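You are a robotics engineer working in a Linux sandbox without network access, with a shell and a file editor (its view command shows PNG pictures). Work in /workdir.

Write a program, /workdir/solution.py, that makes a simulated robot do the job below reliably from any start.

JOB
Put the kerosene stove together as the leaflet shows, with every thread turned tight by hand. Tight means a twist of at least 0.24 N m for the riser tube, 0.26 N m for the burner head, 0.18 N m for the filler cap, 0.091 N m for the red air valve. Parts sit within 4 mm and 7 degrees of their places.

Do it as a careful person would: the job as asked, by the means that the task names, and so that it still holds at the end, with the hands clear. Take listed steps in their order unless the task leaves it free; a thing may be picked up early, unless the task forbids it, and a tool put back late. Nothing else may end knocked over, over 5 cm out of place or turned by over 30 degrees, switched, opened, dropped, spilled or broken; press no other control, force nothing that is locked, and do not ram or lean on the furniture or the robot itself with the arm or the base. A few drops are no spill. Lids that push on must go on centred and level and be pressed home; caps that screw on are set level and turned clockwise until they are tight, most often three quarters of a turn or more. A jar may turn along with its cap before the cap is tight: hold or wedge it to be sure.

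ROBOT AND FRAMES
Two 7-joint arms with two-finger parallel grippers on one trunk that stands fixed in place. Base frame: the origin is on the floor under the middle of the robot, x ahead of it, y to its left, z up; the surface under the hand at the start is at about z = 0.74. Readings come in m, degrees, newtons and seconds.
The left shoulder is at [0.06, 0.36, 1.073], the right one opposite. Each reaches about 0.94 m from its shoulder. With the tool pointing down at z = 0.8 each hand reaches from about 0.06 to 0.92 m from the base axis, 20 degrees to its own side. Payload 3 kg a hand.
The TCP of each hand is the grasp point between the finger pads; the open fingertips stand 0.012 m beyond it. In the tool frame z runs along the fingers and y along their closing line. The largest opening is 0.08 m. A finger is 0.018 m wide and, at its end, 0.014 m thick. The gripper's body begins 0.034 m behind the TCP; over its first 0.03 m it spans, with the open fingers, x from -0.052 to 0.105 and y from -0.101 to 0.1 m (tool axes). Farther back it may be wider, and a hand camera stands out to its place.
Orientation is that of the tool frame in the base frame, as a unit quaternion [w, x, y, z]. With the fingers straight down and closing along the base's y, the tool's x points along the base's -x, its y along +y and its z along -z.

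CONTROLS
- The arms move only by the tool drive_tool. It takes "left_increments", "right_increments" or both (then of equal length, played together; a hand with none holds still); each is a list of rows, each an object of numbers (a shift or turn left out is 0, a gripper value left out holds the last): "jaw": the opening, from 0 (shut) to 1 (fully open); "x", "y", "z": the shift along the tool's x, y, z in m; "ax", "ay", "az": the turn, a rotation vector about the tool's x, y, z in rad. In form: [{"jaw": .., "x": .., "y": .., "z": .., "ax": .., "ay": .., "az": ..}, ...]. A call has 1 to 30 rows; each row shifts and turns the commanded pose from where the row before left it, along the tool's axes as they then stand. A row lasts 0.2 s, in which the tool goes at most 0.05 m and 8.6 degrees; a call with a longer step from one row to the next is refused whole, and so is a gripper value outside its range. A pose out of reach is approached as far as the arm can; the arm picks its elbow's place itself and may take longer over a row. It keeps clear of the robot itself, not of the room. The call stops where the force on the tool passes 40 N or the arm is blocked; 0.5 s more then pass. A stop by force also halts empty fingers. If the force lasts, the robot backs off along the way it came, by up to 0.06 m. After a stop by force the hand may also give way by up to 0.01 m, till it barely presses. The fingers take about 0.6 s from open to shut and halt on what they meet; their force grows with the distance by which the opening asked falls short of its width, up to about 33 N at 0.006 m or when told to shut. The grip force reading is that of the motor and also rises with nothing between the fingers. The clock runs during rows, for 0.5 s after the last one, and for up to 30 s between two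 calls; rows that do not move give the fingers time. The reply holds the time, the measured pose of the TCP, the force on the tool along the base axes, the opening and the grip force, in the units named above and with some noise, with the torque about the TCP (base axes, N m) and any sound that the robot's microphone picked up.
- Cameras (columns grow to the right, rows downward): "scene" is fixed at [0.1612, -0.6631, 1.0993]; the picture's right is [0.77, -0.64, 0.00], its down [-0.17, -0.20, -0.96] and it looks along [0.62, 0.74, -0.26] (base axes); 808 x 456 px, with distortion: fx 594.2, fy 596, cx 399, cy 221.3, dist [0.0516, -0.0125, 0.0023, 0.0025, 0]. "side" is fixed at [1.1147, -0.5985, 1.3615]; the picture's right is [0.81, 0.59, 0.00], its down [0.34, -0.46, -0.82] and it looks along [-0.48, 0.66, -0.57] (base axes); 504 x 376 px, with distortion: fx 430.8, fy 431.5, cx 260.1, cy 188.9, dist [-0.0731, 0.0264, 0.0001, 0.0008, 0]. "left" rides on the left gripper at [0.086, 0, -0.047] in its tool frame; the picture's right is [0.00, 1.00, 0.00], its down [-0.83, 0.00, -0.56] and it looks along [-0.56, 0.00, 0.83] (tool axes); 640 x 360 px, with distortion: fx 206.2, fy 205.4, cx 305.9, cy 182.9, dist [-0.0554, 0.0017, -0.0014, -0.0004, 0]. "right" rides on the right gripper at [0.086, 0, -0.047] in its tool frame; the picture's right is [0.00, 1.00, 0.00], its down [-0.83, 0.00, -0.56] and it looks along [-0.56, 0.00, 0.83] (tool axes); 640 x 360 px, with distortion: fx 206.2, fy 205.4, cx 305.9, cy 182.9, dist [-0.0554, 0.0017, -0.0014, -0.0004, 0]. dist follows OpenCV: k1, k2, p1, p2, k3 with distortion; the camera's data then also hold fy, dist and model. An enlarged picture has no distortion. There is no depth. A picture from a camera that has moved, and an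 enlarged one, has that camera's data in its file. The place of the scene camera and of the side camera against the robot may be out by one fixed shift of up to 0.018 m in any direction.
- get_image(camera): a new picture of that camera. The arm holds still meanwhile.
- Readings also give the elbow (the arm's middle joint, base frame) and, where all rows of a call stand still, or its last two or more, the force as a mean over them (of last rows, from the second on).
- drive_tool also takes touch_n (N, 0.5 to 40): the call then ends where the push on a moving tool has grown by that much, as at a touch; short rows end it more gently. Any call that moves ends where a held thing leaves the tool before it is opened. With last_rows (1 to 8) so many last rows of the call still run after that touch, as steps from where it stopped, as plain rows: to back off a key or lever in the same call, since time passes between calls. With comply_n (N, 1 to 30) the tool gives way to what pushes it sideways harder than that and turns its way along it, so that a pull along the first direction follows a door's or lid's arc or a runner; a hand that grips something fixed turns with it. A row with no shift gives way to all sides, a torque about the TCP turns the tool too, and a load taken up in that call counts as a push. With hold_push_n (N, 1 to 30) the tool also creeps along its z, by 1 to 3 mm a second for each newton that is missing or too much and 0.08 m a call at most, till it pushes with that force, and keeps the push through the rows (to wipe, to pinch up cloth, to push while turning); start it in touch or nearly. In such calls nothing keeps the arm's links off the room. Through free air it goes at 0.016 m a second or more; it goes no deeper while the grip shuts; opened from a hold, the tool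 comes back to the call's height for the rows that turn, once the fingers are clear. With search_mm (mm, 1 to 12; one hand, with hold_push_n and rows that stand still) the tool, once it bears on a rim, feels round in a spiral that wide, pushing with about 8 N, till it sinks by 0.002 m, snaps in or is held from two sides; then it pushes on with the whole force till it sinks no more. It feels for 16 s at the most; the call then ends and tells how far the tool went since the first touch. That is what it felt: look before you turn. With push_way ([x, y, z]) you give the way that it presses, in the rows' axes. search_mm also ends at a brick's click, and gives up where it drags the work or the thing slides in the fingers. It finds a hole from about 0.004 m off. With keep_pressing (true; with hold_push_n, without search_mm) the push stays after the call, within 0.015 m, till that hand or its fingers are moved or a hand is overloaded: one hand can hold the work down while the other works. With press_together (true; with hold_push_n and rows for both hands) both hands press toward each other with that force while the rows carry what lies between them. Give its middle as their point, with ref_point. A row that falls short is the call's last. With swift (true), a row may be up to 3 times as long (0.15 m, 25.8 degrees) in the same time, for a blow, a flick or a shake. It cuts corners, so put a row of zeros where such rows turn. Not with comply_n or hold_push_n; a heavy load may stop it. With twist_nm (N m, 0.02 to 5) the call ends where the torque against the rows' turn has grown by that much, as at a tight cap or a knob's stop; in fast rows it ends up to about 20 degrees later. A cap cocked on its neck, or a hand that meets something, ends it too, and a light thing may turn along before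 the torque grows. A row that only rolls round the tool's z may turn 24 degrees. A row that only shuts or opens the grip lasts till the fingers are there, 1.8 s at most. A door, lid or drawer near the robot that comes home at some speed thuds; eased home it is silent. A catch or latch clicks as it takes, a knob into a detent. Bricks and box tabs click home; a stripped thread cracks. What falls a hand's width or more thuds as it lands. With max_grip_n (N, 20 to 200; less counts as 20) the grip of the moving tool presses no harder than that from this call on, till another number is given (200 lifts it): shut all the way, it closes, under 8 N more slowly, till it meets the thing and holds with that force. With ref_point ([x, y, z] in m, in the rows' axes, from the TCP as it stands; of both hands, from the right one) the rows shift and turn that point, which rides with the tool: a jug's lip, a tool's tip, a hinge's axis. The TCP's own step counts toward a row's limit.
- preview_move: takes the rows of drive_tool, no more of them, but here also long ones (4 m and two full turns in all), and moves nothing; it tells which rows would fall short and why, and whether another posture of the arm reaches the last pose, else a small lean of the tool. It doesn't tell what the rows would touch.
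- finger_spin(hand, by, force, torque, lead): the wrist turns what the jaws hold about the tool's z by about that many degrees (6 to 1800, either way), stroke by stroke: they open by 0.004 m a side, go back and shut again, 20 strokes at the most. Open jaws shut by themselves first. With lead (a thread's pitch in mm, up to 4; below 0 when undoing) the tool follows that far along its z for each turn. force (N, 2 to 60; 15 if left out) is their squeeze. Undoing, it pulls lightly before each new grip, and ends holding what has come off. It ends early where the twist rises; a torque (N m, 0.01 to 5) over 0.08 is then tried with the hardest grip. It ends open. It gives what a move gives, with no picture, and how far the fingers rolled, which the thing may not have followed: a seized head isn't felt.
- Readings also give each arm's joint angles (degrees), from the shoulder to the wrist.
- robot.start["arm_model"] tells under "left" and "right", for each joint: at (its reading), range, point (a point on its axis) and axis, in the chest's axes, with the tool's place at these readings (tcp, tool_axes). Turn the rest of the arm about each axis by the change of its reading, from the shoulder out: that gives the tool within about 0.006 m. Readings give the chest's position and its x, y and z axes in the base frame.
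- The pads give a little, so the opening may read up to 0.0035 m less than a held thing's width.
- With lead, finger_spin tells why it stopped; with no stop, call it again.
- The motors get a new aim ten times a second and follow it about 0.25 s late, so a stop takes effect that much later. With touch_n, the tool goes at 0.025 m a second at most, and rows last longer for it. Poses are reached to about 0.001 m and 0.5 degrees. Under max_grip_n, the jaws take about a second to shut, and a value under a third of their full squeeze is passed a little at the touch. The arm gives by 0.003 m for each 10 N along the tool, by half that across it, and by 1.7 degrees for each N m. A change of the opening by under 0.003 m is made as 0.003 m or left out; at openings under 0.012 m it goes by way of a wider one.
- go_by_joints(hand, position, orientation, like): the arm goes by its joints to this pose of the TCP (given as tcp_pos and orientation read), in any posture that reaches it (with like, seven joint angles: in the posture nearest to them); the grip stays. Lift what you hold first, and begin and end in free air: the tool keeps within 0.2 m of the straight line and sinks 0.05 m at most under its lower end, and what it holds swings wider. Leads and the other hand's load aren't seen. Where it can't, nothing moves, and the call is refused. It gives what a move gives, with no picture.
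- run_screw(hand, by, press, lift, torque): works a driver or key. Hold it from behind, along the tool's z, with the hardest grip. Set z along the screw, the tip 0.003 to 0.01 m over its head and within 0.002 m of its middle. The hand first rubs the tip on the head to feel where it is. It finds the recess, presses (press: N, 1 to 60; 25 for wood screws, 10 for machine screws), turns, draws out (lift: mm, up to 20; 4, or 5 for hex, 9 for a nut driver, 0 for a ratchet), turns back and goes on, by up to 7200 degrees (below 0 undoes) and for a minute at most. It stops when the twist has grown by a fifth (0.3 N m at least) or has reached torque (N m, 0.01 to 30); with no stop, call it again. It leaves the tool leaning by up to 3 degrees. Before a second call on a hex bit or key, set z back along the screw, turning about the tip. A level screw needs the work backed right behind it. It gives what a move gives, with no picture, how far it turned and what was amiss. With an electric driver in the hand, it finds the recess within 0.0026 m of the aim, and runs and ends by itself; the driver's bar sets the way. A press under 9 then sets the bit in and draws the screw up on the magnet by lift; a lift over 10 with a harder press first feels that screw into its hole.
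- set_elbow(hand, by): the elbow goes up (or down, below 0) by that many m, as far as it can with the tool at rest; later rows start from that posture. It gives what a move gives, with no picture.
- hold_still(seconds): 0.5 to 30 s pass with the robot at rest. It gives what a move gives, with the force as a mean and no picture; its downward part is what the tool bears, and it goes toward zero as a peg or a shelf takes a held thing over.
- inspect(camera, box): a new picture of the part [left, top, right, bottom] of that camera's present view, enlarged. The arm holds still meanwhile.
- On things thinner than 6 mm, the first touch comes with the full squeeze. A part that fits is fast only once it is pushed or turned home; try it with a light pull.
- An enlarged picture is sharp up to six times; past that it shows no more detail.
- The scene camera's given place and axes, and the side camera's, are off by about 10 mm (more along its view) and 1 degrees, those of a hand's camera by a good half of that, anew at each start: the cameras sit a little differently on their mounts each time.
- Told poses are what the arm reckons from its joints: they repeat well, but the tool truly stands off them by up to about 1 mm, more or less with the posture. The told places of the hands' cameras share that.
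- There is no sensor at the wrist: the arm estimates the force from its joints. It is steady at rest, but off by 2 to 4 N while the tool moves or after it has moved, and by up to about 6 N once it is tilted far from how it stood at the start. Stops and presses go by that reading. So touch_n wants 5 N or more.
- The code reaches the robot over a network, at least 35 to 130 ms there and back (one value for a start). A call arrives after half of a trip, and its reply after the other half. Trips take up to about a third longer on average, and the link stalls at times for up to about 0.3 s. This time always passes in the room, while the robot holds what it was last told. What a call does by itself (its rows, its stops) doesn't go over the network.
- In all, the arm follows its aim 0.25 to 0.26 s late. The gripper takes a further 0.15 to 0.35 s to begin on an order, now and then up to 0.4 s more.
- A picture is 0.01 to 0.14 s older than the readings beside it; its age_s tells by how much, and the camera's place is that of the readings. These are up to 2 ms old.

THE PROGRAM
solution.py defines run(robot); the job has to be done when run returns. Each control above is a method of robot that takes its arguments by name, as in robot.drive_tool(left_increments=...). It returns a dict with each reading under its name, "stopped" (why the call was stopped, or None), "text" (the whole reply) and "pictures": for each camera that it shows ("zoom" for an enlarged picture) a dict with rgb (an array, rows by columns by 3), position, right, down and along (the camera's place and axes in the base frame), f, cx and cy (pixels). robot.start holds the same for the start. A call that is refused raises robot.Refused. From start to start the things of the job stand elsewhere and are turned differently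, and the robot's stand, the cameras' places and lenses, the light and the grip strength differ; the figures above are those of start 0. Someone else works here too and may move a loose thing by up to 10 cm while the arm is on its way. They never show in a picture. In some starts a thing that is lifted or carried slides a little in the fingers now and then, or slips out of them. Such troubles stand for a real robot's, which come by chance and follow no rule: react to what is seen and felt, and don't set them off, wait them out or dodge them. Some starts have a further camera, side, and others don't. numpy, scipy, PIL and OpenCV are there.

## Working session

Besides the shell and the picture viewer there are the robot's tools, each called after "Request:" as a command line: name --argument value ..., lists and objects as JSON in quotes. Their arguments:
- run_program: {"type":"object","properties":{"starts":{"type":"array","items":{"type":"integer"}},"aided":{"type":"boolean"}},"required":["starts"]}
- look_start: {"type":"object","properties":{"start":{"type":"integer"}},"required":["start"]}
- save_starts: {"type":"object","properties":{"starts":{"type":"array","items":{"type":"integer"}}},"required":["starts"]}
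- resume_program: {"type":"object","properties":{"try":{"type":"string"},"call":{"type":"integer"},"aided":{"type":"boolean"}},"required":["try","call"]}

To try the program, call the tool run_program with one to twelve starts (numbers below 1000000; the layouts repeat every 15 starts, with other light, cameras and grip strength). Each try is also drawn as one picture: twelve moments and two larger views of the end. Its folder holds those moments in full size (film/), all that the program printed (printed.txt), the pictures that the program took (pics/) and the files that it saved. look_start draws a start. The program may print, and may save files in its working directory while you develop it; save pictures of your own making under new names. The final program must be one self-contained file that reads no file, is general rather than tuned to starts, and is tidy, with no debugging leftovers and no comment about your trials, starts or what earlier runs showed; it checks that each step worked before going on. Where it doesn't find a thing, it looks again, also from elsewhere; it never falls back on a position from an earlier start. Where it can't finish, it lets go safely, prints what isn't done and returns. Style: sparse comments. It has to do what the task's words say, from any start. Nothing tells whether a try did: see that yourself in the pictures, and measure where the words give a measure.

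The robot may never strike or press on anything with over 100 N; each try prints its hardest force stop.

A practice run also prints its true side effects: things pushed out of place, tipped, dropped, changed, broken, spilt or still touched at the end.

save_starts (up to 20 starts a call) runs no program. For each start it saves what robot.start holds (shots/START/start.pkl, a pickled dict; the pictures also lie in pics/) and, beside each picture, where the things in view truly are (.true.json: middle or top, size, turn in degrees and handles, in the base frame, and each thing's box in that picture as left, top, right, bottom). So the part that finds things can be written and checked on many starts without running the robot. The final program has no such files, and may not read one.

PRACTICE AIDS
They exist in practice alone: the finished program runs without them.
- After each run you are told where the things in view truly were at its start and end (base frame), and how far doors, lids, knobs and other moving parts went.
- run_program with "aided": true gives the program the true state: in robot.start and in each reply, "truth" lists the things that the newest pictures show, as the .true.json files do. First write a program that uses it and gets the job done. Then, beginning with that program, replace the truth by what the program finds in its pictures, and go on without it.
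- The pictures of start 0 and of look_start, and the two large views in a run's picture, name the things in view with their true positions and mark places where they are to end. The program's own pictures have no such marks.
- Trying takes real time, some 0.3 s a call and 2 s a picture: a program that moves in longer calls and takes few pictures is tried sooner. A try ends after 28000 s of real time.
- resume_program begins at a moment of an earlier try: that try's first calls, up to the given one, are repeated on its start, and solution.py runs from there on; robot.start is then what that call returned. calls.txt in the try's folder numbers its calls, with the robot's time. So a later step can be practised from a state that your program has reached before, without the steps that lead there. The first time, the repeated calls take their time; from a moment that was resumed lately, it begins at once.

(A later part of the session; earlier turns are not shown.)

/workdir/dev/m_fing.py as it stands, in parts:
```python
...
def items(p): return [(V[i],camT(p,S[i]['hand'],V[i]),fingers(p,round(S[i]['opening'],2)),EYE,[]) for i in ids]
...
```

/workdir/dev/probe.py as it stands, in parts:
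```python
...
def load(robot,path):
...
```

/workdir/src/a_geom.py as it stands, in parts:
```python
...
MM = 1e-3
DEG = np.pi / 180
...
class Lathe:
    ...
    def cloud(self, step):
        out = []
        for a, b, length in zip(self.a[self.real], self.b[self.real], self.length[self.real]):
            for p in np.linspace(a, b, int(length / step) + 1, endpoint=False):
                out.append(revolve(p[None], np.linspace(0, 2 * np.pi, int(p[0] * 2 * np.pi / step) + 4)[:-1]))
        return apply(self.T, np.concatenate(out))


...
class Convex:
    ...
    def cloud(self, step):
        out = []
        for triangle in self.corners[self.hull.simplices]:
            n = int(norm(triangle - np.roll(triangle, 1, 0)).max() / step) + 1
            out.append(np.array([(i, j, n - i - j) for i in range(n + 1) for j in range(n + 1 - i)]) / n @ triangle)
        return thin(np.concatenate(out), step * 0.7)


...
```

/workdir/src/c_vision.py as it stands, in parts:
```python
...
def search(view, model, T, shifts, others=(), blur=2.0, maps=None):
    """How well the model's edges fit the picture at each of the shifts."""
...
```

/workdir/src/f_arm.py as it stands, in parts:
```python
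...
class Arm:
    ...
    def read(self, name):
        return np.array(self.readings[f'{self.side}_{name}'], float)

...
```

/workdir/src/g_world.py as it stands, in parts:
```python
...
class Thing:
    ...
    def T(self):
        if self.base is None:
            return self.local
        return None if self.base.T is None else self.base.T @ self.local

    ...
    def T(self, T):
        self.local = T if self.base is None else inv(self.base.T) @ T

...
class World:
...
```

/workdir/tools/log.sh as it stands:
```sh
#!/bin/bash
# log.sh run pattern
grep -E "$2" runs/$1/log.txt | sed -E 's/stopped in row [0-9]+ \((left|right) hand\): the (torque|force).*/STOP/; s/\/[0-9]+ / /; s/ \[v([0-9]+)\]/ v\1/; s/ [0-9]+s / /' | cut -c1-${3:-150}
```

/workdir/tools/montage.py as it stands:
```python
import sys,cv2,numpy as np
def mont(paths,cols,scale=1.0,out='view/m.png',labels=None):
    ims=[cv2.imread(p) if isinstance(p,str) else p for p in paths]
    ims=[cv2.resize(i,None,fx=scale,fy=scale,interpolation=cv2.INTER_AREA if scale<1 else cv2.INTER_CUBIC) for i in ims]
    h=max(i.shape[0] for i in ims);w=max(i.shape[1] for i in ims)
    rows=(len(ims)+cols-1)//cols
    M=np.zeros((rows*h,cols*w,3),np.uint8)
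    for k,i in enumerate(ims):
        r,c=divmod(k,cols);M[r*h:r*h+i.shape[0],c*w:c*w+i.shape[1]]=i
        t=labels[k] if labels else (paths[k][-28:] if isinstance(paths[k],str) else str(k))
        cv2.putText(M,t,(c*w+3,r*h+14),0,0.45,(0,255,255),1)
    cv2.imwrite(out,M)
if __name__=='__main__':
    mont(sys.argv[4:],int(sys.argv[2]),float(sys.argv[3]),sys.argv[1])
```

Request:
run_program --starts '[36,46,42,45,33,37]' --aided true

```text
start 36: the program ran to its end; ended at 428 s after 280 calls; force stops 0; side effects: gal strainer on the floor; picture: runs/022_start36/film.png
truly, at the start (base frame, m): stove tank middle [0.618, 0.041, 0.796], turned 164.0 degrees; fuel strainer middle [0.599, 0.281, 0.751], turned 13.0 degrees; pump plunger middle [0.951, -0.335, 0.772], turned -61.0 degrees; copper spirit cup middle [0.607, -0.37, 0.746], turned 113.0 degrees; inner flame cap middle [0.837, 0.069, 0.747], turned -143.0 degrees; outer flame cap middle [0.706, -0.185, 0.753], turned 36.0 degrees; wind guard middle [0.603, -0.226, 0.757], turned 114.0 degrees; stove leg middle [0.792, -0.077, 0.828], turned -68.0 degrees; stove leg middle [0.809, -0.119, 0.828], turned -68.0 degrees; stove leg middle [0.826, -0.161, 0.828], turned -68.0 degrees; pan ring middle [0.75, 0.283, 0.747], turned 86.0 degrees; filler cap middle [0.832, 0.134, 0.756], turned 59.0 degrees; red air valve middle [0.617, 0.42, 0.746], turned 97.0 degrees; riser tube middle [0.701, -0.271, 0.753], turned -52.0 degrees; burner head middle [0.841, -0.357, 0.77], turned 75.0 degrees
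truly, at the end (base frame, m): stove tank middle [0.667, 0.01, 0.798], turned 167.0 degrees; fuel strainer middle [0.413, -0.79, 0.011], turned -167.0 degrees; pump plunger middle [0.951, -0.335, 0.772], turned -61.0 degrees; copper spirit cup middle [0.607, -0.37, 0.746], turned 113.0 degrees; inner flame cap middle [0.837, 0.069, 0.747], turned -143.0 degrees; outer flame cap middle [0.706, -0.185, 0.753], turned 36.0 degrees; wind guard middle [0.603, -0.227, 0.757], turned 114.0 degrees; stove leg middle [0.792, -0.077, 0.828], turned -68.0 degrees; stove leg middle [0.809, -0.119, 0.828], turned -68.0 degrees; stove leg middle [0.826, -0.161, 0.828], turned -68.0 degrees; pan ring middle [0.75, 0.283, 0.747], turned 86.0 degrees; filler cap middle [0.832, 0.134, 0.756], turned 59.0 degrees; red air valve middle [0.617, 0.42, 0.746], turned 97.0 degrees; riser tube middle [0.701, -0.271, 0.753], turned -52.0 degrees; burner head middle [0.841, -0.357, 0.77], turned 75.0 degrees
Mishap: the strainer is not to be seen on its seat.
Mishap: the strainer is not to be seen.
Mishap: the strainer cannot be reached.
Mishap: the strainer cannot be reached.
Not done: strainer, filler cap, air valve, plunger, riser tube, spirit cup, burner head, inner flame cap, outer flame cap, wind guard, leg 1, leg 2, leg 3, pan ring.

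start 46: the program ran to its end; ended at 443 s after 275 calls; force stops 0; side effects: none; picture: runs/022_start46/film.png
truly, at the start (base frame, m): stove tank middle [0.673, -0.028, 0.798], turned -6.0 degrees; fuel strainer middle [0.662, 0.118, 0.751], turned 45.0 degrees; pump plunger middle [0.837, -0.446, 0.772], turned -157.0 degrees; copper spirit cup middle [0.816, -0.045, 0.746], turned -155.0 degrees; inner flame cap middle [0.586, -0.222, 0.747], turned 35.0 degrees; outer flame cap middle [0.655, -0.267, 0.753], turned 172.0 degrees; wind guard middle [0.73, -0.197, 0.757], turned 87.0 degrees; stove leg middle [0.812, -0.214, 0.828], turned -91.0 degrees; stove leg middle [0.811, -0.259, 0.828], turned -91.0 degrees; stove leg middle [0.81, -0.304, 0.828], turned -91.0 degrees; pan ring middle [0.78, 0.297, 0.747], turned -47.0 degrees; filler cap middle [0.813, 0.041, 0.756], turned 152.0 degrees; red air valve middle [0.806, 0.119, 0.746], turned -84.0 degrees; riser tube middle [0.595, -0.277, 0.753], turned -106.0 degrees; burner head middle [0.862, -0.147, 0.77], turned 82.0 degrees; parts block middle [0.81, -0.314, 0.753], turned -91.0 degrees
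truly, at the end (base frame, m): stove tank middle [0.672, -0.028, 0.798], turned -6.0 degrees; fuel strainer middle [0.624, -0.041, 0.837], turned 143.0 degrees; pump plunger middle [0.837, -0.446, 0.772], turned -157.0 degrees; copper spirit cup middle [0.689, -0.435, 0.746], turned -51.0 degrees; inner flame cap middle [0.586, -0.222, 0.747], turned 35.0 degrees; outer flame cap middle [0.655, -0.267, 0.753], turned 172.0 degrees; wind guard middle [0.73, -0.197, 0.757], turned 87.0 degrees; stove leg middle [0.812, -0.214, 0.828], turned -91.0 degrees; stove leg middle [0.811, -0.259, 0.828], turned -91.0 degrees; stove leg middle [0.81, -0.304, 0.828], turned -91.0 degrees; pan ring middle [0.78, 0.297, 0.747], turned -47.0 degrees; filler cap middle [0.624, -0.041, 0.845], turned -25.0 degrees; red air valve middle [0.697, 0.126, 0.746], turned 40.0 degrees; riser tube middle [0.595, -0.277, 0.753], turned -106.0 degrees; burner head middle [0.862, -0.147, 0.77], turned 82.0 degrees
Mishap: something on the table has moved.
Mishap: the air valve slipped out of the fingers.
Mishap: the air valve cannot be reached.
Mishap: the air valve cannot be reached.
Not done: air valve, plunger, riser tube, spirit cup, burner head, inner flame cap, outer flame cap, wind guard, leg 1, leg 2, leg 3, pan ring.

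start 42: the program ran to its end; ended at 544 s after 367 calls; force stops 0; side effects: none; picture: runs/022_start42/film.png
truly, at the start (base frame, m): stove tank middle [0.663, -0.158, 0.798], turned 96.0 degrees; fuel strainer middle [0.711, -0.029, 0.751], turned -63.0 degrees; pump plunger middle [0.805, -0.156, 0.772], turned -23.0 degrees; copper spirit cup middle [0.587, -0.339, 0.746], turned 98.0 degrees; inner flame cap middle [0.878, -0.097, 0.747], turned 131.0 degrees; outer flame cap middle [0.687, -0.404, 0.753], turned 26.0 degrees; wind guard middle [0.697, -0.56, 0.757], turned -79.0 degrees; stove leg middle [0.819, -0.293, 0.828], turned -90.0 degrees; stove leg middle [0.819, -0.338, 0.828], turned -90.0 degrees; stove leg middle [0.819, -0.383, 0.828], turned -90.0 degrees; pan ring middle [0.697, 0.257, 0.747], turned 79.0 degrees; filler cap middle [0.617, 0.063, 0.756], turned -1.0 degrees; red air valve middle [0.826, 0.122, 0.746], turned 100.0 degrees; riser tube middle [0.663, -0.323, 0.753], turned 152.0 degrees; burner head middle [0.956, -0.391, 0.77], turned -49.0 degrees
truly, at the end (base frame, m): stove tank middle [0.663, -0.159, 0.798], turned 96.0 degrees; fuel strainer middle [0.686, -0.203, 0.837], turned -62.0 degrees; pump plunger middle [0.805, -0.156, 0.772], turned -23.0 degrees; copper spirit cup middle [0.587, -0.339, 0.746], turned 98.0 degrees; inner flame cap middle [0.878, -0.097, 0.747], turned 131.0 degrees; outer flame cap middle [0.687, -0.404, 0.753], turned 26.0 degrees; wind guard middle [0.697, -0.56, 0.757], turned -79.0 degrees; stove leg middle [0.819, -0.293, 0.828], turned -90.0 degrees; stove leg middle [0.819, -0.338, 0.828], turned -90.0 degrees; stove leg middle [0.819, -0.383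, 0.828], turned -90.0 degrees; pan ring middle [0.697, 0.257, 0.747], turned 79.0 degrees; filler cap middle [0.686, -0.204, 0.845], turned -7.0 degrees; red air valve middle [0.931, -0.079, 0.746], turned 137.0 degrees; riser tube middle [0.663, -0.323, 0.753], turned 152.0 degrees; burner head middle [0.956, -0.391, 0.77], turned -49.0 degrees
Mishap: the strainer stands proud of its seat.
Mishap: drive_tool was refused: row 1 steps farther than a row can; nothing moved.
Mishap: the air valve slipped out of the fingers.
Mishap: the air valve cannot be reached.
Mishap: the air valve cannot be reached.
Mishap: the air valve cannot be reached.
Not done: air valve, plunger, riser tube, spirit cup, burner head, inner flame cap, outer flame cap, wind guard, leg 1, leg 2, leg 3, pan ring.

start 45: the program ran to its end; ended at 1588 s after 1072 calls; force stops 1, the hardest at 40 N; side effects: none; picture: runs/022_start45/film.png
truly, at the start (base frame, m): stove tank middle [0.661, 0.035, 0.798], turned 9.0 degrees; fuel strainer middle [0.607, 0.347, 0.751], turned -23.0 degrees; pump plunger middle [0.927, -0.201, 0.772], turned -29.0 degrees; copper spirit cup middle [0.837, -0.08, 0.746], turned -127.0 degrees; inner flame cap middle [0.748, -0.201, 0.747], turned -142.0 degrees; outer flame cap middle [0.806, 0.093, 0.753], turned 67.0 degrees; wind guard middle [0.655, -0.272, 0.757], turned 46.0 degrees; stove leg middle [0.822, -0.173, 0.828], turned -90.0 degrees; stove leg middle [0.822, -0.218, 0.828], turned -90.0 degrees; stove leg middle [0.822, -0.263, 0.828], turned -90.0 degrees; pan ring middle [0.77, 0.266, 0.747], turned 103.0 degrees; filler cap middle [0.748, 0.417, 0.756], turned -87.0 degrees; red air valve middle [0.598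, 0.395, 0.746], turned 83.0 degrees; riser tube middle [0.66, -0.126, 0.753], turned 138.0 degrees; burner head middle [0.639, -0.362, 0.77], turned 11.0 degrees; parts block middle [0.822, -0.273, 0.753], turned -90.0 degrees
truly, at the end (base frame, m): stove tank middle [0.658, 0.035, 0.798], turned 9.0 degrees; fuel strainer middle [0.615, 0.009, 0.837], turned 45.0 degrees; pump plunger middle [0.735, 0.013, 0.85], turned -71.0 degrees; copper spirit cup middle [0.657, 0.044, 0.86], turned -119.0 degrees; inner flame cap middle [0.657, 0.044, 0.915], turned -178.0 degrees; outer flame cap middle [0.657, 0.043, 0.915], turned -133.0 degrees; wind guard middle [0.656, 0.044, 0.907], turned 55.0 degrees; stove leg middle [0.726, 0.099, 0.868], turned -6.0 degrees; stove leg middle [0.574, 0.075, 0.868], turned 9.0 degrees; stove leg middle [0.67, -0.044, 0.868], turned 10.0 degrees; pan ring middle [0.659, 0.031, 0.947], turned 9.0 degrees; filler cap middle [0.615, 0.01, 0.845], turned -4.0 degrees; red air valve middle [0.615, 0.01, 0.861], turned 6.0 degrees; riser tube middle [0.657, 0.043, 0.849], turned 80.0 degrees; burner head middle [0.657, 0.043, 0.887], turned 10.0 degrees
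The stove is put together.

start 33: the program ran to its end; ended at 1837 s after 1218 calls; force stops 0; side effects: none; picture: runs/022_start33/film.png
truly, at the start (base frame, m): stove tank middle [0.812, 0.169, 0.798], turned -13.0 degrees; fuel strainer middle [0.62, 0.252, 0.751], turned -51.0 degrees; pump plunger middle [0.861, 0.006, 0.772], turned -130.0 degrees; copper spirit cup middle [0.616, -0.074, 0.746], turned -108.0 degrees; inner flame cap middle [0.82, -0.404, 0.747], turned -100.0 degrees; outer flame cap middle [0.627, 0.007, 0.753], turned 139.0 degrees; wind guard middle [0.734, -0.06, 0.757], turned -43.0 degrees; stove leg middle [0.82, -0.095, 0.828], turned -90.0 degrees; stove leg middle [0.82, -0.14, 0.828], turned -90.0 degrees; stove leg middle [0.82, -0.185, 0.828], turned -90.0 degrees; pan ring middle [0.78, 0.455, 0.747], turned 43.0 degrees; filler cap middle [0.674, 0.069, 0.756], turned 174.0 degrees; red air valve middle [0.602, 0.097, 0.746], turned 92.0 degrees; riser tube middle [0.709, -0.296, 0.753], turned -180.0 degrees; burner head middle [0.9, -0.12, 0.77], turned -82.0 degrees; parts block middle [0.82, -0.195, 0.753], turned -90.0 degrees
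truly, at the end (base frame, m): stove tank middle [0.78, 0.172, 0.798], turned -48.0 degrees; fuel strainer middle [0.735, 0.194, 0.837], turned -175.0 degrees; pump plunger middle [0.804, 0.096, 0.85], turned -153.0 degrees; copper spirit cup middle [0.786, 0.178, 0.86], turned -45.0 degrees; inner flame cap middle [0.787, 0.178, 0.915], turned -163.0 degrees; outer flame cap middle [0.786, 0.178, 0.915], turned 91.0 degrees; wind guard middle [0.787, 0.178, 0.907], turned 0.0 degrees; stove leg middle [0.87, 0.151, 0.868], turned -33.0 degrees; stove leg middle [0.768, 0.264, 0.868], turned -168.0 degrees; stove leg middle [0.721, 0.119, 0.868], turned 147.0 degrees; pan ring middle [0.798, 0.175, 0.947], turned 72.0 degrees; filler cap middle [0.735, 0.194, 0.845], turned 71.0 degrees; red air valve middle [0.735, 0.194, 0.861], turned 31.0 degrees; riser tube middle [0.787, 0.178, 0.849], turned -122.0 degrees; burner head middle [0.787, 0.178, 0.887], turned -29.0 degrees
Mishap: drive_tool was refused: row 1 steps farther than a row can; nothing moved.
Mishap: the leg 2 does not go onto its seat.
The stove is put together.

start 37: the program ran to its end; ended at 1827 s after 1204 calls; force stops 0; side effects: none; picture: runs/022_start37/film.png
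truly, at the start (base frame, m): stove tank middle [0.751, 0.192, 0.798], turned 175.0 degrees; fuel strainer middle [0.621, 0.173, 0.751], turned -176.0 degrees; pump plunger middle [0.694, 0.054, 0.772], turned -77.0 degrees; copper spirit cup middle [0.724, -0.234, 0.746], turned 177.0 degrees; inner flame cap middle [0.629, 0.02, 0.747], turned -93.0 degrees; outer flame cap middle [0.707, -0.029, 0.753], turned 59.0 degrees; wind guard middle [0.637, -0.188, 0.757], turned 128.0 degrees; stove leg middle [0.82, 0.005, 0.828], turned -90.0 degrees; stove leg middle [0.82, -0.04, 0.828], turned -90.0 degrees; stove leg middle [0.82, -0.085, 0.828], turned -90.0 degrees; pan ring middle [0.764, 0.432, 0.747], turned -95.0 degrees; filler cap middle [0.688, 0.597, 0.756], turned 112.0 degrees; red air valve middle [0.639, 0.486, 0.746], turned 78.0 degrees; riser tube middle [0.601, 0.245, 0.753], turned 53.0 degrees; burner head middle [0.919, -0.111, 0.77], turned 116.0 degrees; parts block middle [0.82, -0.095, 0.753], turned -90.0 degrees
truly, at the end (base frame, m): stove tank middle [0.713, 0.098, 0.798], turned 157.0 degrees; fuel strainer middle [0.763, 0.096, 0.837], turned -168.0 degrees; pump plunger middle [0.659, 0.157, 0.85], turned 25.0 degrees; copper spirit cup middle [0.71, 0.09, 0.86], turned -88.0 degrees; inner flame cap middle [0.709, 0.09, 0.915], turned 140.0 degrees; outer flame cap middle [0.709, 0.09, 0.915], turned -69.0 degrees; wind guard middle [0.709, 0.09, 0.907], turned 0.0 degrees; stove leg middle [0.622, 0.079, 0.868], turned 98.0 degrees; stove leg middle [0.763, 0.02, 0.868], turned -158.0 degrees; stove leg middle [0.744, 0.171, 0.868], turned -85.0 degrees; pan ring middle [0.714, 0.1, 0.947], turned 157.0 degrees; filler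 cap middle [0.763, 0.097, 0.845], turned -175.0 degrees; red air valve middle [0.763, 0.097, 0.861], turned 0.0 degrees; riser tube middle [0.709, 0.09, 0.849], turned -128.0 degrees; burner head middle [0.709, 0.09, 0.887], turned 71.0 degrees
Mishap: the fingers met something beside the leg 3.
Mishap: the pan ring slipped out of the fingers.
The stove is put together.
```

```bash
cd /workdir; cp -r src bak/src_022; echo == 36; tools/log.sh 022_start36 . 170 | grep -vE "blob|leaflet|CHECKP" | head -32; echo; tools/log.sh 022_start36 "blob.*strainer" 150
```

```text
== 36
#55 shift tank [619.14 31.01] [664.14 1.01] 0 [] 
#55 take tank right 0.71 pitch 0 [0. 0. 94.] lean 5 0 goal [664.14 1.01 740. ] 0 
#61 measure tank 0.5 0.9 [0.48 2.99 0.28] [619.29 33.82 736.54] v1
#64 at grasp [0.06 -0.16 0.33] [0.2 -2.3 -1.7] 
#65 gripped 27.7 28.0 31.9 [-0.2 -1.4 -1.5] 
#68 lifted 10.918053795483162 0.6819462045168923 [0.6 -0.6 -15.8] 
#69 dragged [-0.48 -0.13 3.16] [2.4 -1.2 -15.9] 
#75 measure tank 0.49 0.91 [-0.4 -0.13 -0.4 ] [663.77 1.03 739.61] v2
#75 take strainer left 0.61 pitch 0 [0. 0. 23.7] lean 0 0 goal [651.99 -51.58 826.48] 0 
#85 measure strainer 0.81 0.6 [-0.55 0.32 1.9 ] [598.24 279.31 741.2 ] v3
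#87 at grasp [-0.53 0.65 -0.06] [1.2 -0.9 1.2] 
#89 gripped 19.8 21.0 31.9 [0.9 0.2 0.8] 
#96 in hand strainer 0.61 0.61 [0.88 0.13 0.16] [-0.26 0.27 0. ] v4
#98 tank 0.28 [0.26 -1.21 0.4 ] [0.12 -0.24 -0.07] [664.02 -0.18 740. ] v5
#103 above [-0.04 0.1 -0.35] [0.7 -0.6 2.3] 
#105 inserted -5.6 [0.24 -0.31 -5.55] [0. 2.7 1.3] 
#107 STOP drive_tool None heard: thud, thud 
#110 fitted strainer 0.05 0.0 [0. 0.02 6.31] 0.4 v6
#110 MISHAP the strainer is not to be seen on its seat 
#118 tank 0.4 [-0.65 0.41 -0.72] [0.07 0.22 -0.08] [663.38 0.23 739.29] v7
#119 fitted strainer 0.04 0.0 [-0.13 -0.1 5.85] 0.4 v8
#202 MISHAP the strainer is not to be seen 
#209 tank 0.33 [0.76 1.61 -0.25] [-0.1 0.15 0.3 ] [664.13 1.84 739.03] v9
#210 fitted strainer 0.05 0.0 [-0.18 -0.2 9.82] 0.4 v10
#276 MISHAP the strainer cannot be reached 
#276 MISHAP the strainer cannot be reached 

#25 blob [596.6 275.36] 191 ('strainer', 2.01, ([598.79, 279.04, 750.8 ]), 0) 
#276 blob [1020.49 -339.01] 76 ('strainer', 1.37, ([1026.03, -330.74, 749.24]), 75) 
```

```bash
cd /workdir && python3 tools/montage.py view/m.png 3 0.8 runs/022_start36/v/{1,2,5,6,7,9}.jpg
```

```text
(no output)
```

View /workdir/view/m.png

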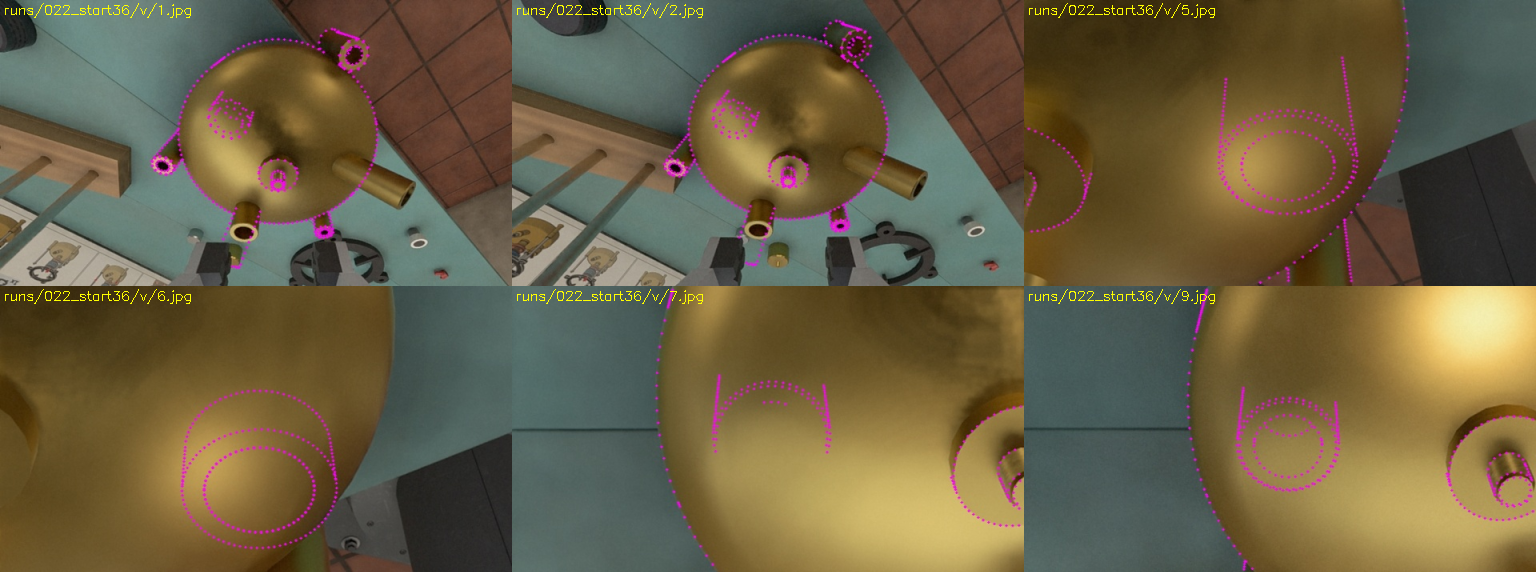

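```bash
cd /workdir && echo == 46; tools/log.sh 022_start46 . 170 | grep -vE "leaflet|CHECKP|twist|fitted filler|dragged\?| tank 0|None $" | tail -n +15 | cut -c1-165; echo == 42; tools/log.sh 022_start42 . 170 | grep -vE "leaflet|CHECKP|twist|fitted filler|dragged\?| tank 0|None $" | tail -n +15| cut -c1-165
```

```text
== 46
#60 measure spirit cup 0.56 0.85 [-2.29 1.9 2.7 ] [816.72 -44.06 740.69] v1
#62 at grasp [0.33 0.03 0.15] [-1.7 0.9 1.3] 
#63 gripped 49.0 50.2 30.5 [-1.2 0.8 1. ] 
#70 in hand spirit cup 0.59 0.59 [0.65 -0. -0.66] [-0.2 0.19 -0.04] v2
#72 set down 0.9 [-0.5 0.6 2.9] 
#77 measure spirit cup 0.61 0.9 [-0.19 -0.46 0.5 ] [690.37 -435.36 740.5 ] v3
#77 take strainer left 0.57 pitch 0 [0. 0. 23.7] lean 1 0 goal [624.37 -41.58 825.32] 0 
#88 measure strainer 0.78 0.56 [-1.44 0.46 1.32] [661.63 118.54 740.84] v4
#91 at grasp [-0.03 -0.22 -0.42] [0.5 -1.3 0.7] 
#92 gripped 19.8 21.0 30.4 [0.8 -1.1 0.8] 
#98 in hand strainer 0.62 0.62 [0.54 -0.03 -0.74] [0.21 -0.04 0. ] v5
#105 above [-0.21 0.22 0.1 ] [0.2 -0.4 -0.7] 
#107 inserted 2.8 [0.22 -0.22 2.8 ] [-1.4 -0.4 0.7] 
#112 fitted strainer 0.84 0.53 [0.69 -0.1 0.34] 0.4 v7
#112 take filler cap left 1.73 pitch -10 [0.56 0. 29.15] lean 10 10 goal [622.75 -40.3 834.18] 0 
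#119 measure filler cap 0.51 0.91 [-3.86 1.53 0.68] [811.63 41.81 739.28] v8
#121 at grasp [-0.64 -0.16 -0.92] [0.5 -0.9 1.4] 
#125 gripped 31.7 32.7 30.2 [-1.4 -0.3 1.7] 
#132 in hand filler cap 0.57 0.57 [0.8 0.09 -1.21] [-0.26 0.24 -0.05] v9
#139 above [-0.14 0.36 0.35] [-0.1 0. -1.1] 
#141 inserted 0.0 [-1.09 0.13 0.04] [-2.7 -0.6 1.2] 
#146 tighten filler cap left 0.29 180 [0. 0. 17.2] 
#156 at grasp [0.67 -0.18 0.16] [-0.7 0. 0.9] 
#161 gripped 32.0 32.7 29.9 [-0.8 -0.9 0.1] 
#238 take air valve left 6.21 pitch 90 [0. 10.2 13.5] lean 0 0 goal [626.08 201.8 745.78] 90 
#244 gone air valve v26
#245 blob [861.18 129.72] 945 ('air valve', 1.56, ([859.84, 129.42, 746.56]), 89) 
#245 MISHAP something on the table has moved 
#245 take air valve left 2.69 pitch 50 [0. 11.05 12.56] lean 39 50 goal [622.2 -40.97 856.33] 0 
#251 measure air valve 0.62 0.96 [-0.49 -0.27 0.7 ] [865.01 134.59 747.2 ] v27
#256 at grasp [0.26 -0.68 0.38] [-1.3 -0.2 -0.2] 
#260 table -0.8 [-0.5 -0.4 -0.2] 
#261 gripped 26.6 27.7 30.1 [-0.2 -0.1 -0.3] 
#265 STOP go_by_joints stopped (left hand): the held thing left the tool; the commanded pose is now the measured one 
#265 MISHAP the air valve slipped out of the fingers 
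#272 blob [696.04 128.07] 123 ('air valve', 1.68, ([698.2 , 125.5 , 743.88]), 121) 
#272 MISHAP the air valve cannot be reached 
#272 MISHAP the air valve cannot be reached 
== 42
#58 measure strainer 0.75 0.86 [1.3 0.34 0.92] [711.21 -28.06 740.83] v1
#60 at grasp [-0.49 0.51 -0.29] [-0.5 0.9 0.1] 
#62 gripped 19.8 21.0 33.3 [-0.6 0.7 0. ] 
#69 in hand strainer 0.61 0.61 [1.7 -0.07 -0.94] [0.23 1.3 0.04] v2
#76 above [-0.26 -0.77 0.55] [-0.2 1.7 1.6] 
#78 inserted 6.4 [0.34 0.45 6.45] [-1.1 1.5 0.5] 
#83 fitted strainer 0.84 0.57 [0.8 -0.17 2.95] 1.0 v4
#83 MISHAP the strainer stands proud of its seat 
#83 take strainer right 0.45 pitch 0 [0. 0. 23.7] lean 1 1 goal [685.64 -202.43 824.37] 1 
#88 measure strainer 0.81 0.57 [0.18 0.94 -0.04] [685.84 -201.61 827.29] v5
#90 at grasp [0.59 -0.2 0.45] [-1.3 0.4 1.2] 
#92 gripped 22.8 21.0 32.6 [-1.1 1.1 0.4] 
#97 in hand strainer 0.59 0.59 [1.88 0.22 1.17] [-0.62 0.91 0.01] v6
#104 above [0.42 -0.35 0.56] [-0.3 0.8 -0.2] 
#106 inserted 0.8 [-0.11 -0.23 0.76] [-0.6 0.7 0.9] 
#111 fitted strainer 0.83 0.81 [0.33 -0.7 0.32] 0.3 v8
#111 take filler cap right 0.47 pitch 0 [0. 0. 17.2] lean 1 0 goal [685.24 -202.33 834.5 ] 0 
#117 measure filler cap 0.49 0.89 [0.88 3.88 3. ] [616.78 64.32 740.19] v9
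#119 at grasp [-0.18 -0. 0.42] [-1.2 1.7 0.9] 
#120 gripped 31.9 32.7 33.1 [-1.1 1.5 0.8] 
#126 in hand filler cap 0.58 0.58 [1.15 0.09 -1.18] [-0.43 0.39 0. ] v10
#133 above [-0.21 -0.34 -0.47] [0.1 1. 0.4] 
#135 inserted 6.4 [0. 0.56 6.42] [0. 0.6 1.9] 
#140 tighten filler cap right 0.29 180 [0. 0. 17.2] 
#149 at grasp [0.46 0.47 -0.39] [-1.2 0.5 -0.1] 
#151 gripped 32.3 32.7 33.4 [-1. 0.4 -0.2] 
#240 MISHAP drive_tool was refused: row 1 steps farther than a row can; nothing moved 
#248 tighten filler cap right 0.29 180 [0. 0. 17.2] 
#257 at grasp [0.66 -0.23 -0.43] [0. 0.1 1.3] 
#259 gripped 32.7 32.7 33.2 [0.1 0.6 0.6] 
#279 take air valve left 6.43 pitch -100 [0. 10.15 12.94] lean 10 10 goal [647.03 67.42 745.78] 90 
#291 measure air valve 0.54 0.94 [0.6 -1.29 0.64] [817.28 119.22 746.37] v33
#293 at grasp [0.05 0.06 -0.07] [-1.1 -0.4 0. ] 
#295 table -0.3 [-1. -0.3 0.1] 
#296 gripped 27.0 27.7 32.7 [-0.6 -0.6 0.3] 
#302 in hand air valve 0.44 0.44 [-0.93 0.02 -0.12] [0.01 -0.32 -0.07] v34
#304 set down -1.3 [0.2 -0.1 -0.5] 
#309 measure air valve 0.49 0.96 [-2.01 -0.3 -0.11] [644.91 67.24 745.81] v35
#309 take air valve right 6.05 pitch 70 [0. 11.61 8.59] lean 21 20 goal [642.97 82.58 745.78] 90 
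#321 measure air valve 0.58 0.97 [-0.27 3.02 0.73] [644.72 70.28 746.34] v36
#325 at grasp [-0.61 0.26 -0.12] [-1.5 0. 2.1] 
#328 table -0.1 [-0.3 1.3 2.1] 
#329 gripped 26.6 27.7 33.2 [-0.2 1.2 1.9] 
#334 in hand air valve 0.46 0.46 [0.2 0.02 -0.07] [0.02 -0.13 -0.04] v37
#336 set down -0.6 [-0.1 0.7 -0.2] 
#341 measure air valve 0.53 0.96 [0.26 -0.14 1.22] [643.08 81.98 746.92] v38
#341 take air valve right 2.78 pitch 60 [0. 11.37 10.6 ] lean 29 60 goal [685.99 -203.11 856.73] 0 
#348 measure air valve 0.54 0.95 [0.36 0. 0.55] [643.44 81.98 747.51] v39
#352 at grasp [0.1 0.29 -0.03] [1.7 1.8 0.4] 
#354 table -0.2 [1.6 1.8 0.8] 
#355 gripped 26.6 27.7 32.8 [1.6 2. 0.5] 
#356 MISHAP the air valve slipped out of the fingers 
#360 STOP drive_tool None heard: thud 
#363 blob [929.7 -79.84] 88 ('air valve', 1.63, ([934.09, -77.55, 745.57]), 90) 
#363 MISHAP the air valve cannot be reached 
#363 MISHAP the air valve cannot be reached 
#363 MISHAP the air valve cannot be reached 
```

```bash
cd /workdir && echo == 42; tools/log.sh 022_start42 " tank 0|fitted|twist" 130 | head -16;  echo == 45; grep -n -B5 -A3 "STOP " runs/022_start45/log.txt | sed -E 's/ [0-9]+s\/[0-9]+//' | cut -c1-210 | head -30; echo == 33;  tools/log.sh 022_start33 . 160 | awk '/take leg 2/,/carry_out leg 3/' | grep -v "None $" | cut -c1-170 | head -40
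```

```text
== 42
#71 tank 0.36 [1.08 3.68 1.34] [0.46 0.11 -0.43] [653.91 -157.18 738.35] v3
#83 fitted strainer 0.84 0.57 [0.8 -0.17 2.95] 1.0 v4
#99 tank 0.64 [-0.38 -1.38 1.97] [-0.8 -0.25 0.46] [653.52 -158.56 740.32] v7
#111 fitted strainer 0.83 0.81 [0.33 -0.7 0.32] 0.3 v8
#128 tank 0.56 [0.18 -0.41 0.2 ] [-0.15 0.3 0.47] [653.71 -158.97 740.53] v11
#140 fitted filler cap 0.54 0.91 [0.46 0.6 3.97] 0.1 v12
#146 tank 0.51 [-0.08 0.57 -0.01] [0.21 -0.02 -0.35] [653.63 -158.4 740.52] v13
#147 fitted filler cap 0.46 0.86 [0.13 0.31 4.69] 0.3 v14
#152 twist 180 -1.0 [-3.7 1.9 5.3] 0.0 32.3 None 
#158 tank 0.57 [0.4 0.22 0.11] [0.23 -0.06 0.02] [654.02 -158.18 740.63] v15
#159 fitted filler cap 0.46 0.69 [0.05 0.25 4.02] 0.3 v16
#162 twist 180 -0.8 [-5.1 3.1 5.5] -0.08 32.3 None 
#168 tank 0.58 [-0. 0.12 -0.02] [0.02 -0.01 0.01] [654.02 -158.07 740.61] v17
#169 fitted filler cap 0.45 0.71 [-0.05 0.19 3.37] 0.3 v18
#172 twist 54 -0.3 [-2.1 0.2 2.2] 0.0 32.3 STOP
#175 twist 12 0.0 [-0.6 1.3 0.3] 0.07 32.3 None 
== 45
194-#566 tank 0.59 [-0.02 -0.02 -0.16] [0.02 0. 0.04] [655.41 42.05 739.9 ] [v62]
195-#567 fitted riser tube 0.66 0.84 [0.02 -0.06 2.26] 0.4 [v63]
196-#573 twist 22 -0.1 [0.6 0.9 0.2] 0.26 25.2 stopped in row 5 (left hand): the torque grew by the amount asked; the 
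197-#576 twist 12 0.0 [1.2 0. -0.8] -0.03 25.2 None 
198-#577 twist 147 -0.4 [-0.7 5.3 8.4] 0.05 25.2 None 
199:#580 STOP drive_tool stopped in row 5 (left hand): the force on the tool passed its limit at 40 N (the readings are from after the stop); the commanded pose is now the measured one 
200-#583 tank 0.58 [-0.92 0.35 0.11] [0.03 0.08 0.07] [654.49 42.4 740.01] [v64]
201-#584 fitted riser tube 0.62 0.87 [-0.01 0.02 1.73] 0.6 [v65]
202-#590 twist 120 -0.5 [1. -0.7 -2.5] 0.18 25.2 stopped in row 21 (left hand): the torque grew by the amount asked; th 
--
235-#690 gripped 45.6 47.1 31.6 [0.1 0.3 0.4] 
236-#696 in hand burner head 0.62 0.62 [0.84 0.4 -0.61] [-0.57 -0.15 0. ] [v77]
237-#698 tank 0.59 [-0.01 0.14 -0.19] [-0.16 0.11 -0.01] [656.03 44.94 739.98] [v78]
238-#703 above [0.42 0.53 0.18] [0.5 0.5 -3.7] 
239-#705 inserted 7.4 [0.16 0.06 7.38] [-0.3 0.8 -3.3] 
240:#706 STOP drive_tool stopped in row 2 (right hand): it sank and bears again, or is held from two sides; the commanded pose is now the measured one 
241-#706 searched 0.4 [0. -0.64 0.37] [0.8 2.3 -3.2] 
242-#711 fitted burner head 0.65 0.87 [-0.14 -0.41 3.82] 0.3 [v79]
243-#711 CHECKPOINT tighten burner head 
== 33
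#1000 take leg 2 left 2.86 pitch 60 [-9.77 0. 140.6 ] lean 60 61 goal [768.05 262.46 785.31] 1 
#1008 measure leg 2 0.71 0.78 [-2.14 -0.09 -1.51] [760.45 -253.98 746.31] v118
#1010 at grasp [-0.24 -0.72 -0.51] [-1.3 -2.3 3.3] 
#1012 gripped 8.5 9.2 26.1 [-0.1 -2. 2.1] 
#1020 in hand leg 2 0.69 0.68 [2.86 0.3 -1.25] [-0.11 0.58 0.19] v119
#1022 tank 0.5 [0.5 1.92 0.23] [0.43 0.08 1.75] [785.33 177.26 738.91] v120
#1027 above [-0.53 -0.23 0.37] [0. -1. 1.2] 
#1029 inserted 26.6 [-0.5 -0.12 26.57] [0.4 -2.6 2.8] 
#1030 searched 24.4 [2.07 -0.53 24.44] [-1.8 0.4 11. ] 
#1034 in hand leg 2 0.69 0.5 [-2.68 -2.23 -0.01] [0.46 -0.58 -0.82] v121
#1036 tank 0.51 [0.07 0.23 -0.04] [0.11 -0. -0.06] [785.4 177.49 738.86] v122
#1041 above [0.43 0.75 0.43] [-1.6 -2. 2.8] 
#1043 inserted 26.3 [0.62 0.52 26.34] [-0.5 -1.3 3. ] 
#1044 searched 24.2 [2.71 -1.01 24.24] [-0.9 0.1 8.5] 
#1048 in hand leg 2 0.71 0.72 [-5.17 -0.31 -3.28] [0.11 1.91 -0.19] v123
#1050 tank 0.5 [-0.09 -0.01 -0.15] [0.09 -0.01 0.07] [785.31 177.48 738.71] v124
#1055 above [0.06 -0.05 -0.08] [-1.1 -2.3 2.6] 
#1057 inserted 30.4 [-0.12 0.45 30.42] [-0.5 -1. 3.2] 
#1058 searched 28.0 [-0.09 -2.96 28.01] [-1.4 -1.2 10.9] 
#1059 MISHAP the leg 2 does not go onto its seat 
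#1066 in hand leg 2 0.51 0.53 [-3.85 0.85 12.94] [-0.3 -6.86 0.42] v125
#1068 set down 1.5 [-1.3 0.3 2.1] 
#1073 measure leg 2 0.36 0.95 [-5.84 0.08 -0.13] [726.95 41.59 745. ] v126
#1073 take leg 2 left 2.32 pitch 50 [-11.05 0. 139.56] lean 39 50 goal [765.93 263.52 786.31] 0 
#1079 measure leg 2 0.35 0.95 [6.62 -6.51 -0.32] [733.62 35.02 744.36] v127
#1081 at grasp [0.45 -0.2 0.3 ] [-1. -1.3 1.9] 
#1082 gripped 8.3 9.2 26.3 [-1. -1.1 1.8] 
#1090 in hand leg 2 0.66 0.66 [-1.36 -1.32 -0.53] [0.35 0.82 -0.43] v128
#1092 tank 0.48 [-0.02 0.22 -0.11] [0.01 0.06 -0.28] [785.29 177.7 738.6 ] v129
#1097 above [-0.51 -0.04 -0.35] [0. -0.8 0.8] 
#1099 inserted 2.6 [0.11 -0.01 2.56] [-0.9 -3. 3.6] 
#1101 pressed 2.4 [-0.4 -1.4 3.5] 
#1106 fitted leg 2 0.66 0.76 [0.35 0.22 0.26] 0.2 v130
#1106 CHECKPOINT carry_out leg 3 
```

```bash
cd /workdir && ls runs/022_start46/pics | tail -4; python3 - <<'EOF'
exec(open('/workdir/tools/lib.py').read())
w=World()
for t in w.things: print(t.name,[ (round(np.arccos(T[2,2])/DEG),round(T[2,3]/MM,1)) for T in t.rests], round(t.model.tipping/DEG), (t.model.cloud.mean(0)/MM).round(1))
d=pickle.load(open('shots/0/start.pkl','rb')); print(d['arm_model']['left']['range'])
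P=sorted(glob.glob('runs/022_start46/pics/*zoom*.png'))
print(P[-2:])
mont([P[-1]]+[f'runs/022_start33/v/{k}.jpg' for k in (119,120,121,122,124)],3,0.8)
EOF
```

```text
309_left.json
309_left.png
310_zoom.json
310_zoom.png
leaflet [(0, np.float64(0.0))] 64 [101.5  -0.  113.4]
block [(0, np.float64(0.0))] 84 [ 0.3 -0.4 13. ]
tank [(0, np.float64(0.0))] 63 [ 1.3 -3.2 49. ]
strainer [(0, np.float64(0.0)), (76, np.float64(6.8)), (90, np.float64(10.5)), (180, np.float64(23.0))] 26 [ 0.   0.  14.2]
filler cap [(0, np.float64(0.0)), (90, np.float64(16.4)), (149, np.float64(28.2))] 51 [ 0.   0.  13.4]
air valve [(0, np.float64(0.0)), (48, np.float64(4.3)), (90, np.float64(5.8)), (121, np.float64(9.6)), (180, np.float64(15.7))] 40 [-0.1  0.   7. ]
plunger [(0, np.float64(0.0)), (80, np.float64(6.5)), (180, np.float64(65.1))] 9 [-0.  0. 35.]
riser tube [(0, np.float64(0.0)), (90, np.float64(12.9))] 39 [ 0.   0.  15.3]
spirit cup [(0, np.float64(0.0)), (90, np.float64(25.1)), (180, np.float64(12.0))] 80 [-0.   0.   4.3]
burner head [(0, np.float64(0.0)), (57, np.float64(7.8)), (137, np.float64(47.2)), (180, np.float64(60.0))] 16 [ 0.  0. 32.]
inner flame cap [(0, np.float64(0.0)), (90, np.float64(10.5)), (180, np.float64(15.1))] 54 [-0.   0.   7.7]
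outer flame cap [(0, np.float64(0.0)), (90, np.float64(19.7)), (180, np.float64(27.0))] 52 [-0.   0.  15.3]
wind guard [(0, np.float64(0.0)), (90, np.float64(28.7))] 59 [ 0.1  0.  16.9]
leg 1 [(0, np.float64(0.0)), (89, np.float64(4.6))] 3 [ 0.  0. 84.]
leg 2 [(0, np.float64(0.0)), (89, np.float64(4.6))] 3 [ 0.  0. 84.]
leg 3 [(0, np.float64(0.0)), (89, np.float64(4.6))] 3 [ 0.  0. 84.]
pan ring [(0, np.float64(0.0)), (180, np.float64(14.6))] 87 [0.1 0.1 5.4]
[[-164.0, 164.0], [-99.0, 99.0], [-164.0, 164.0], [6.0, 174.0], [-164.0, 164.0], [-33.0, 179.0], [-209.0, 119.0]]
['runs/022_start46/pics/288_zoom.png', 'runs/022_start46/pics/310_zoom.png']
```

View /workdir/view/m.png

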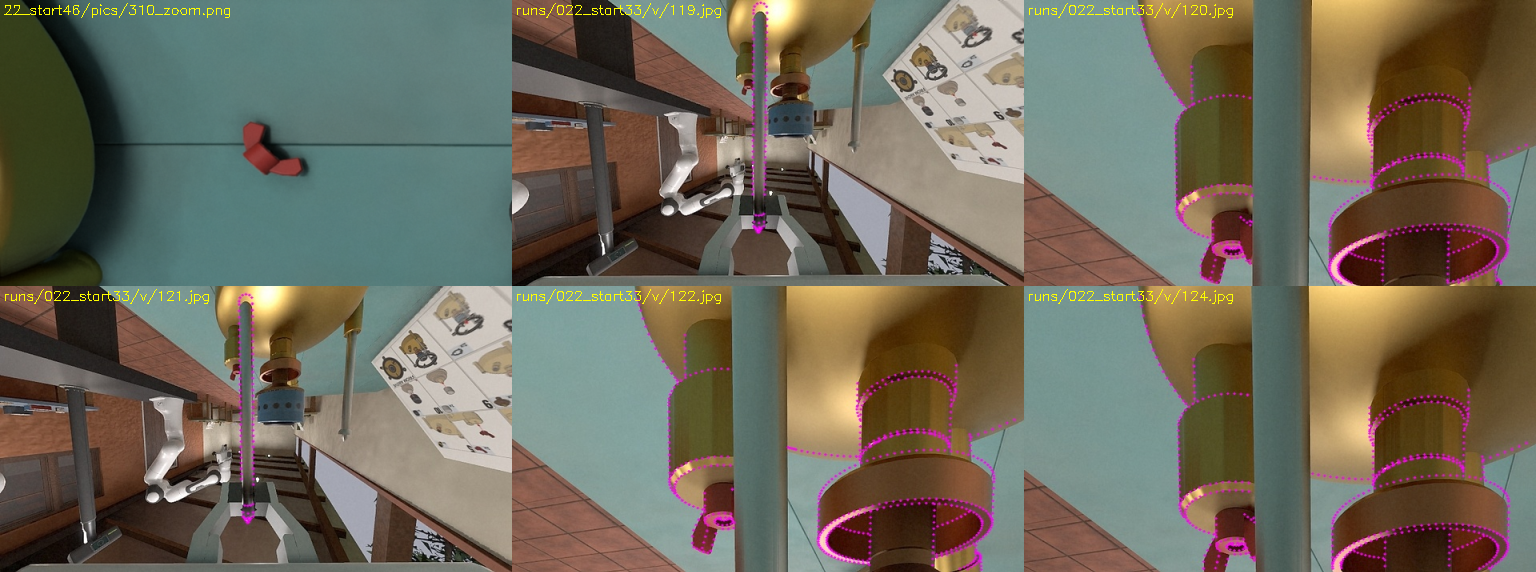

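```bash
cd /workdir && cat > tools/ins.py <<'EOF'
import sys,re,collections,glob
D=collections.defaultdict(list)
for f in sorted(sum((glob.glob(f'/workdir/runs/{r}*/log.txt') for r in sys.argv[1:]),[])):
    name=None
    for l in open(f):
        m=re.search(r' take ([a-z ]+?)( \d)? (left|right) .*pitch (-?\d+)',l)
        if m: name,p,new=m[1],m[4],True
        m=re.search(r' (inserted|searched|pressed|pecked) (-?[\d.]+)',l)
        if m:
            if new: D[name].append(f'p{p}:'); new=False
            D[name][-1]+={'inserted':' ','searched':'>','pressed':'!','pecked':'^'}[m[1]]+f'{float(m[2]):.0f}'
for k,v in D.items(): print(k,'|',', '.join(v))
EOF
python3 tools/ins.py 018 022; echo; tools/log.sh 022_start37 . 160 | awk '/take leg 3/,0' | grep -v "None $" | cut -c1-170 | head -34
```

```text
strainer | p-10: 3, p-10: 4, p0: 3, p0: 2, p0: -6, p30: 12>4, p-10: 6, p0: 1, p0: 3, p0: 3
filler cap | p0: 1, p0: 0, p30: 0, p0: 7, p0: 0, p0: 6, p0: 0, p-10: 0
air valve | p50: 6>0, p60: 6>0, p50: -0, p60: 2, p50: 4>-1, p50: -0
plunger | p-20: -1, p0: -1, p20: -0, p30: -1, p0: -1, p30: -0
riser tube | p50: -0, p40: -0, p60: -0, p40: -0, p50: 0, p50: -0
spirit cup | p0: -0, p0: -0, p0: -0, p0: 0, p0: 0, p10: 0
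burner head | p-60: 0, p0: 0, p0: 1, p40: 0, p-40: 1, p0: 7>0
inner flame cap | p10: 0, p0: 0, p0: 0, p-40: 1, p20: -0, p0: 0
outer flame cap | p0: 0, p-10: 0, p-40: 0, p0: 1, p20: 0, p0: 1
wind guard | p-10: 0, p0: 0, p0: 1, p0: 0, p0: 0, p0: 0
leg | p0: 27>-2, p20: -1, p-40: -0, p-30: 2, p-20: 1, p10: 1, p0: 0, p0: -0, p0: 1, p-50: -0, p60: 27>24 26>24 30>28, p50: 3!2, p-10: -0, p10: -0, p20: 0, p20: -1, p10: 0, p0: 1, p0: 1
pan ring | p0: 1, p0: 2, p0: 1, p0: 0, p0: -1, p0: -1

#1054 take leg 3 right 1.21 pitch 40 [-2.06 0. 136.95] lean 40 40 goal [743.33 172.09 788.08] 0 
#1067 measure leg 3 0.54 0.82 [4.28 3.36 -0.28] [824.09 7.52 747.51] v134
#1073 at grasp [-5.14 -9.91 21.73] [0.5 -2.3 -0.2] 
#1074 MISHAP the fingers met something beside the leg 3 
#1074 take leg 3 right 1.17 pitch 20 [-1.09 0. 139.01] lean 17 20 goal [743.33 172.09 788.08] 0 
#1081 measure leg 3 0.67 0.83 [-1.97 -0.01 -0.26] [823.07 3.94 747.3 ] v135
#1085 at grasp [-0.16 -0.23 -0.28] [0.9 -0.2 0.8] 
#1086 gripped 9.0 9.2 31.9 [0.9 0. 0.1] 
#1093 in hand leg 3 0.7 0.63 [-1.38 0.67 0.33] [-0.24 -0.5 0.09] v136
#1095 tank 0.57 [1.46 -0.86 -0.75] [0.11 -0.28 0.41] [710.24 90.21 739.5 ] v137
#1100 above [0.69 0.02 0.22] [0.5 0. -1.2] 
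#1102 inserted -0.7 [-0.78 -0.36 -0.7 ] [-0.5 -0.3 1.1] 
#1107 fitted leg 3 0.74 0.58 [0.29 0.26 -0.44] 0.4 v138
#1107 CHECKPOINT carry_out pan ring 
#1107 take pan ring left 0.83 pitch 0 [69.1 -0. 14.8] lean 0 0 goal [708.67 89.51 941. ] 0 
#1120 measure pan ring 0.65 0.78 [-1.88 -0.05 0.29] [774.74 431.02 740.86] v139
#1123 at grasp [0.19 0.57 0.37] [0.3 -1. 2.9] 
#1125 gripped 18.6 18.8 31.2 [-2. -0.2 2.5] 
#1126 STOP drive_tool stopped in row 5 (left hand): the held thing left the tool; the commanded pose is now the measured one 
#1126 MISHAP the pan ring slipped out of the fingers 
#1134 blob [768.27 432.07] 1948 ('pan ring', 1.81, ([776.47, 432.09, 747.59]), 0) 
#1134 take pan ring left 0.84 pitch 0 [34.55 59.84 14.8 ] lean 0 0 goal [708.67 89.51 941. ] 0 
#1140 measure pan ring 0.62 0.74 [-1. -1.06 0.5 ] [775.48 431.04 740.78] v140
#1144 at grasp [-0.69 -0.21 0.1 ] [-0.7 0.5 3. ] 
#1147 gripped 18.3 18.8 32.1 [-0.2 0.9 1. ] 
#1153 in hand pan ring 0.54 0.54 [0.35 -0.1 0.11] [-0.59 0.22 0.06] v141
#1155 tank 0.49 [-1.98 -0.08 0.52] [-0.33 0.39 -0.18] [708.26 90.12 740.03] v142
#1160 above [0.12 0.63 0.74] [-2.9 -0.9 -3.1] 
#1162 inserted -0.8 [0.26 -0.31 -0.85] [-1.3 0.7 -2.7] 
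#1167 fitted pan ring 0.63 0.82 [-0.19 0.8 -1.04] 0.0 v143
#1167 CHECKPOINT return_block 
#1167 shift block [821.76 -4.88] [821.41 -95.5 ] 15 [] 
#1167 take block right 0.29 pitch 0 [110. 0. 21.2] lean 0 0 goal [821.41 -95.5 740. ] 0 
#1181 measure block 0.72 0.87 [-0.11 -0.04 -0.01] [821.64 -4.93 740.65] v144
```

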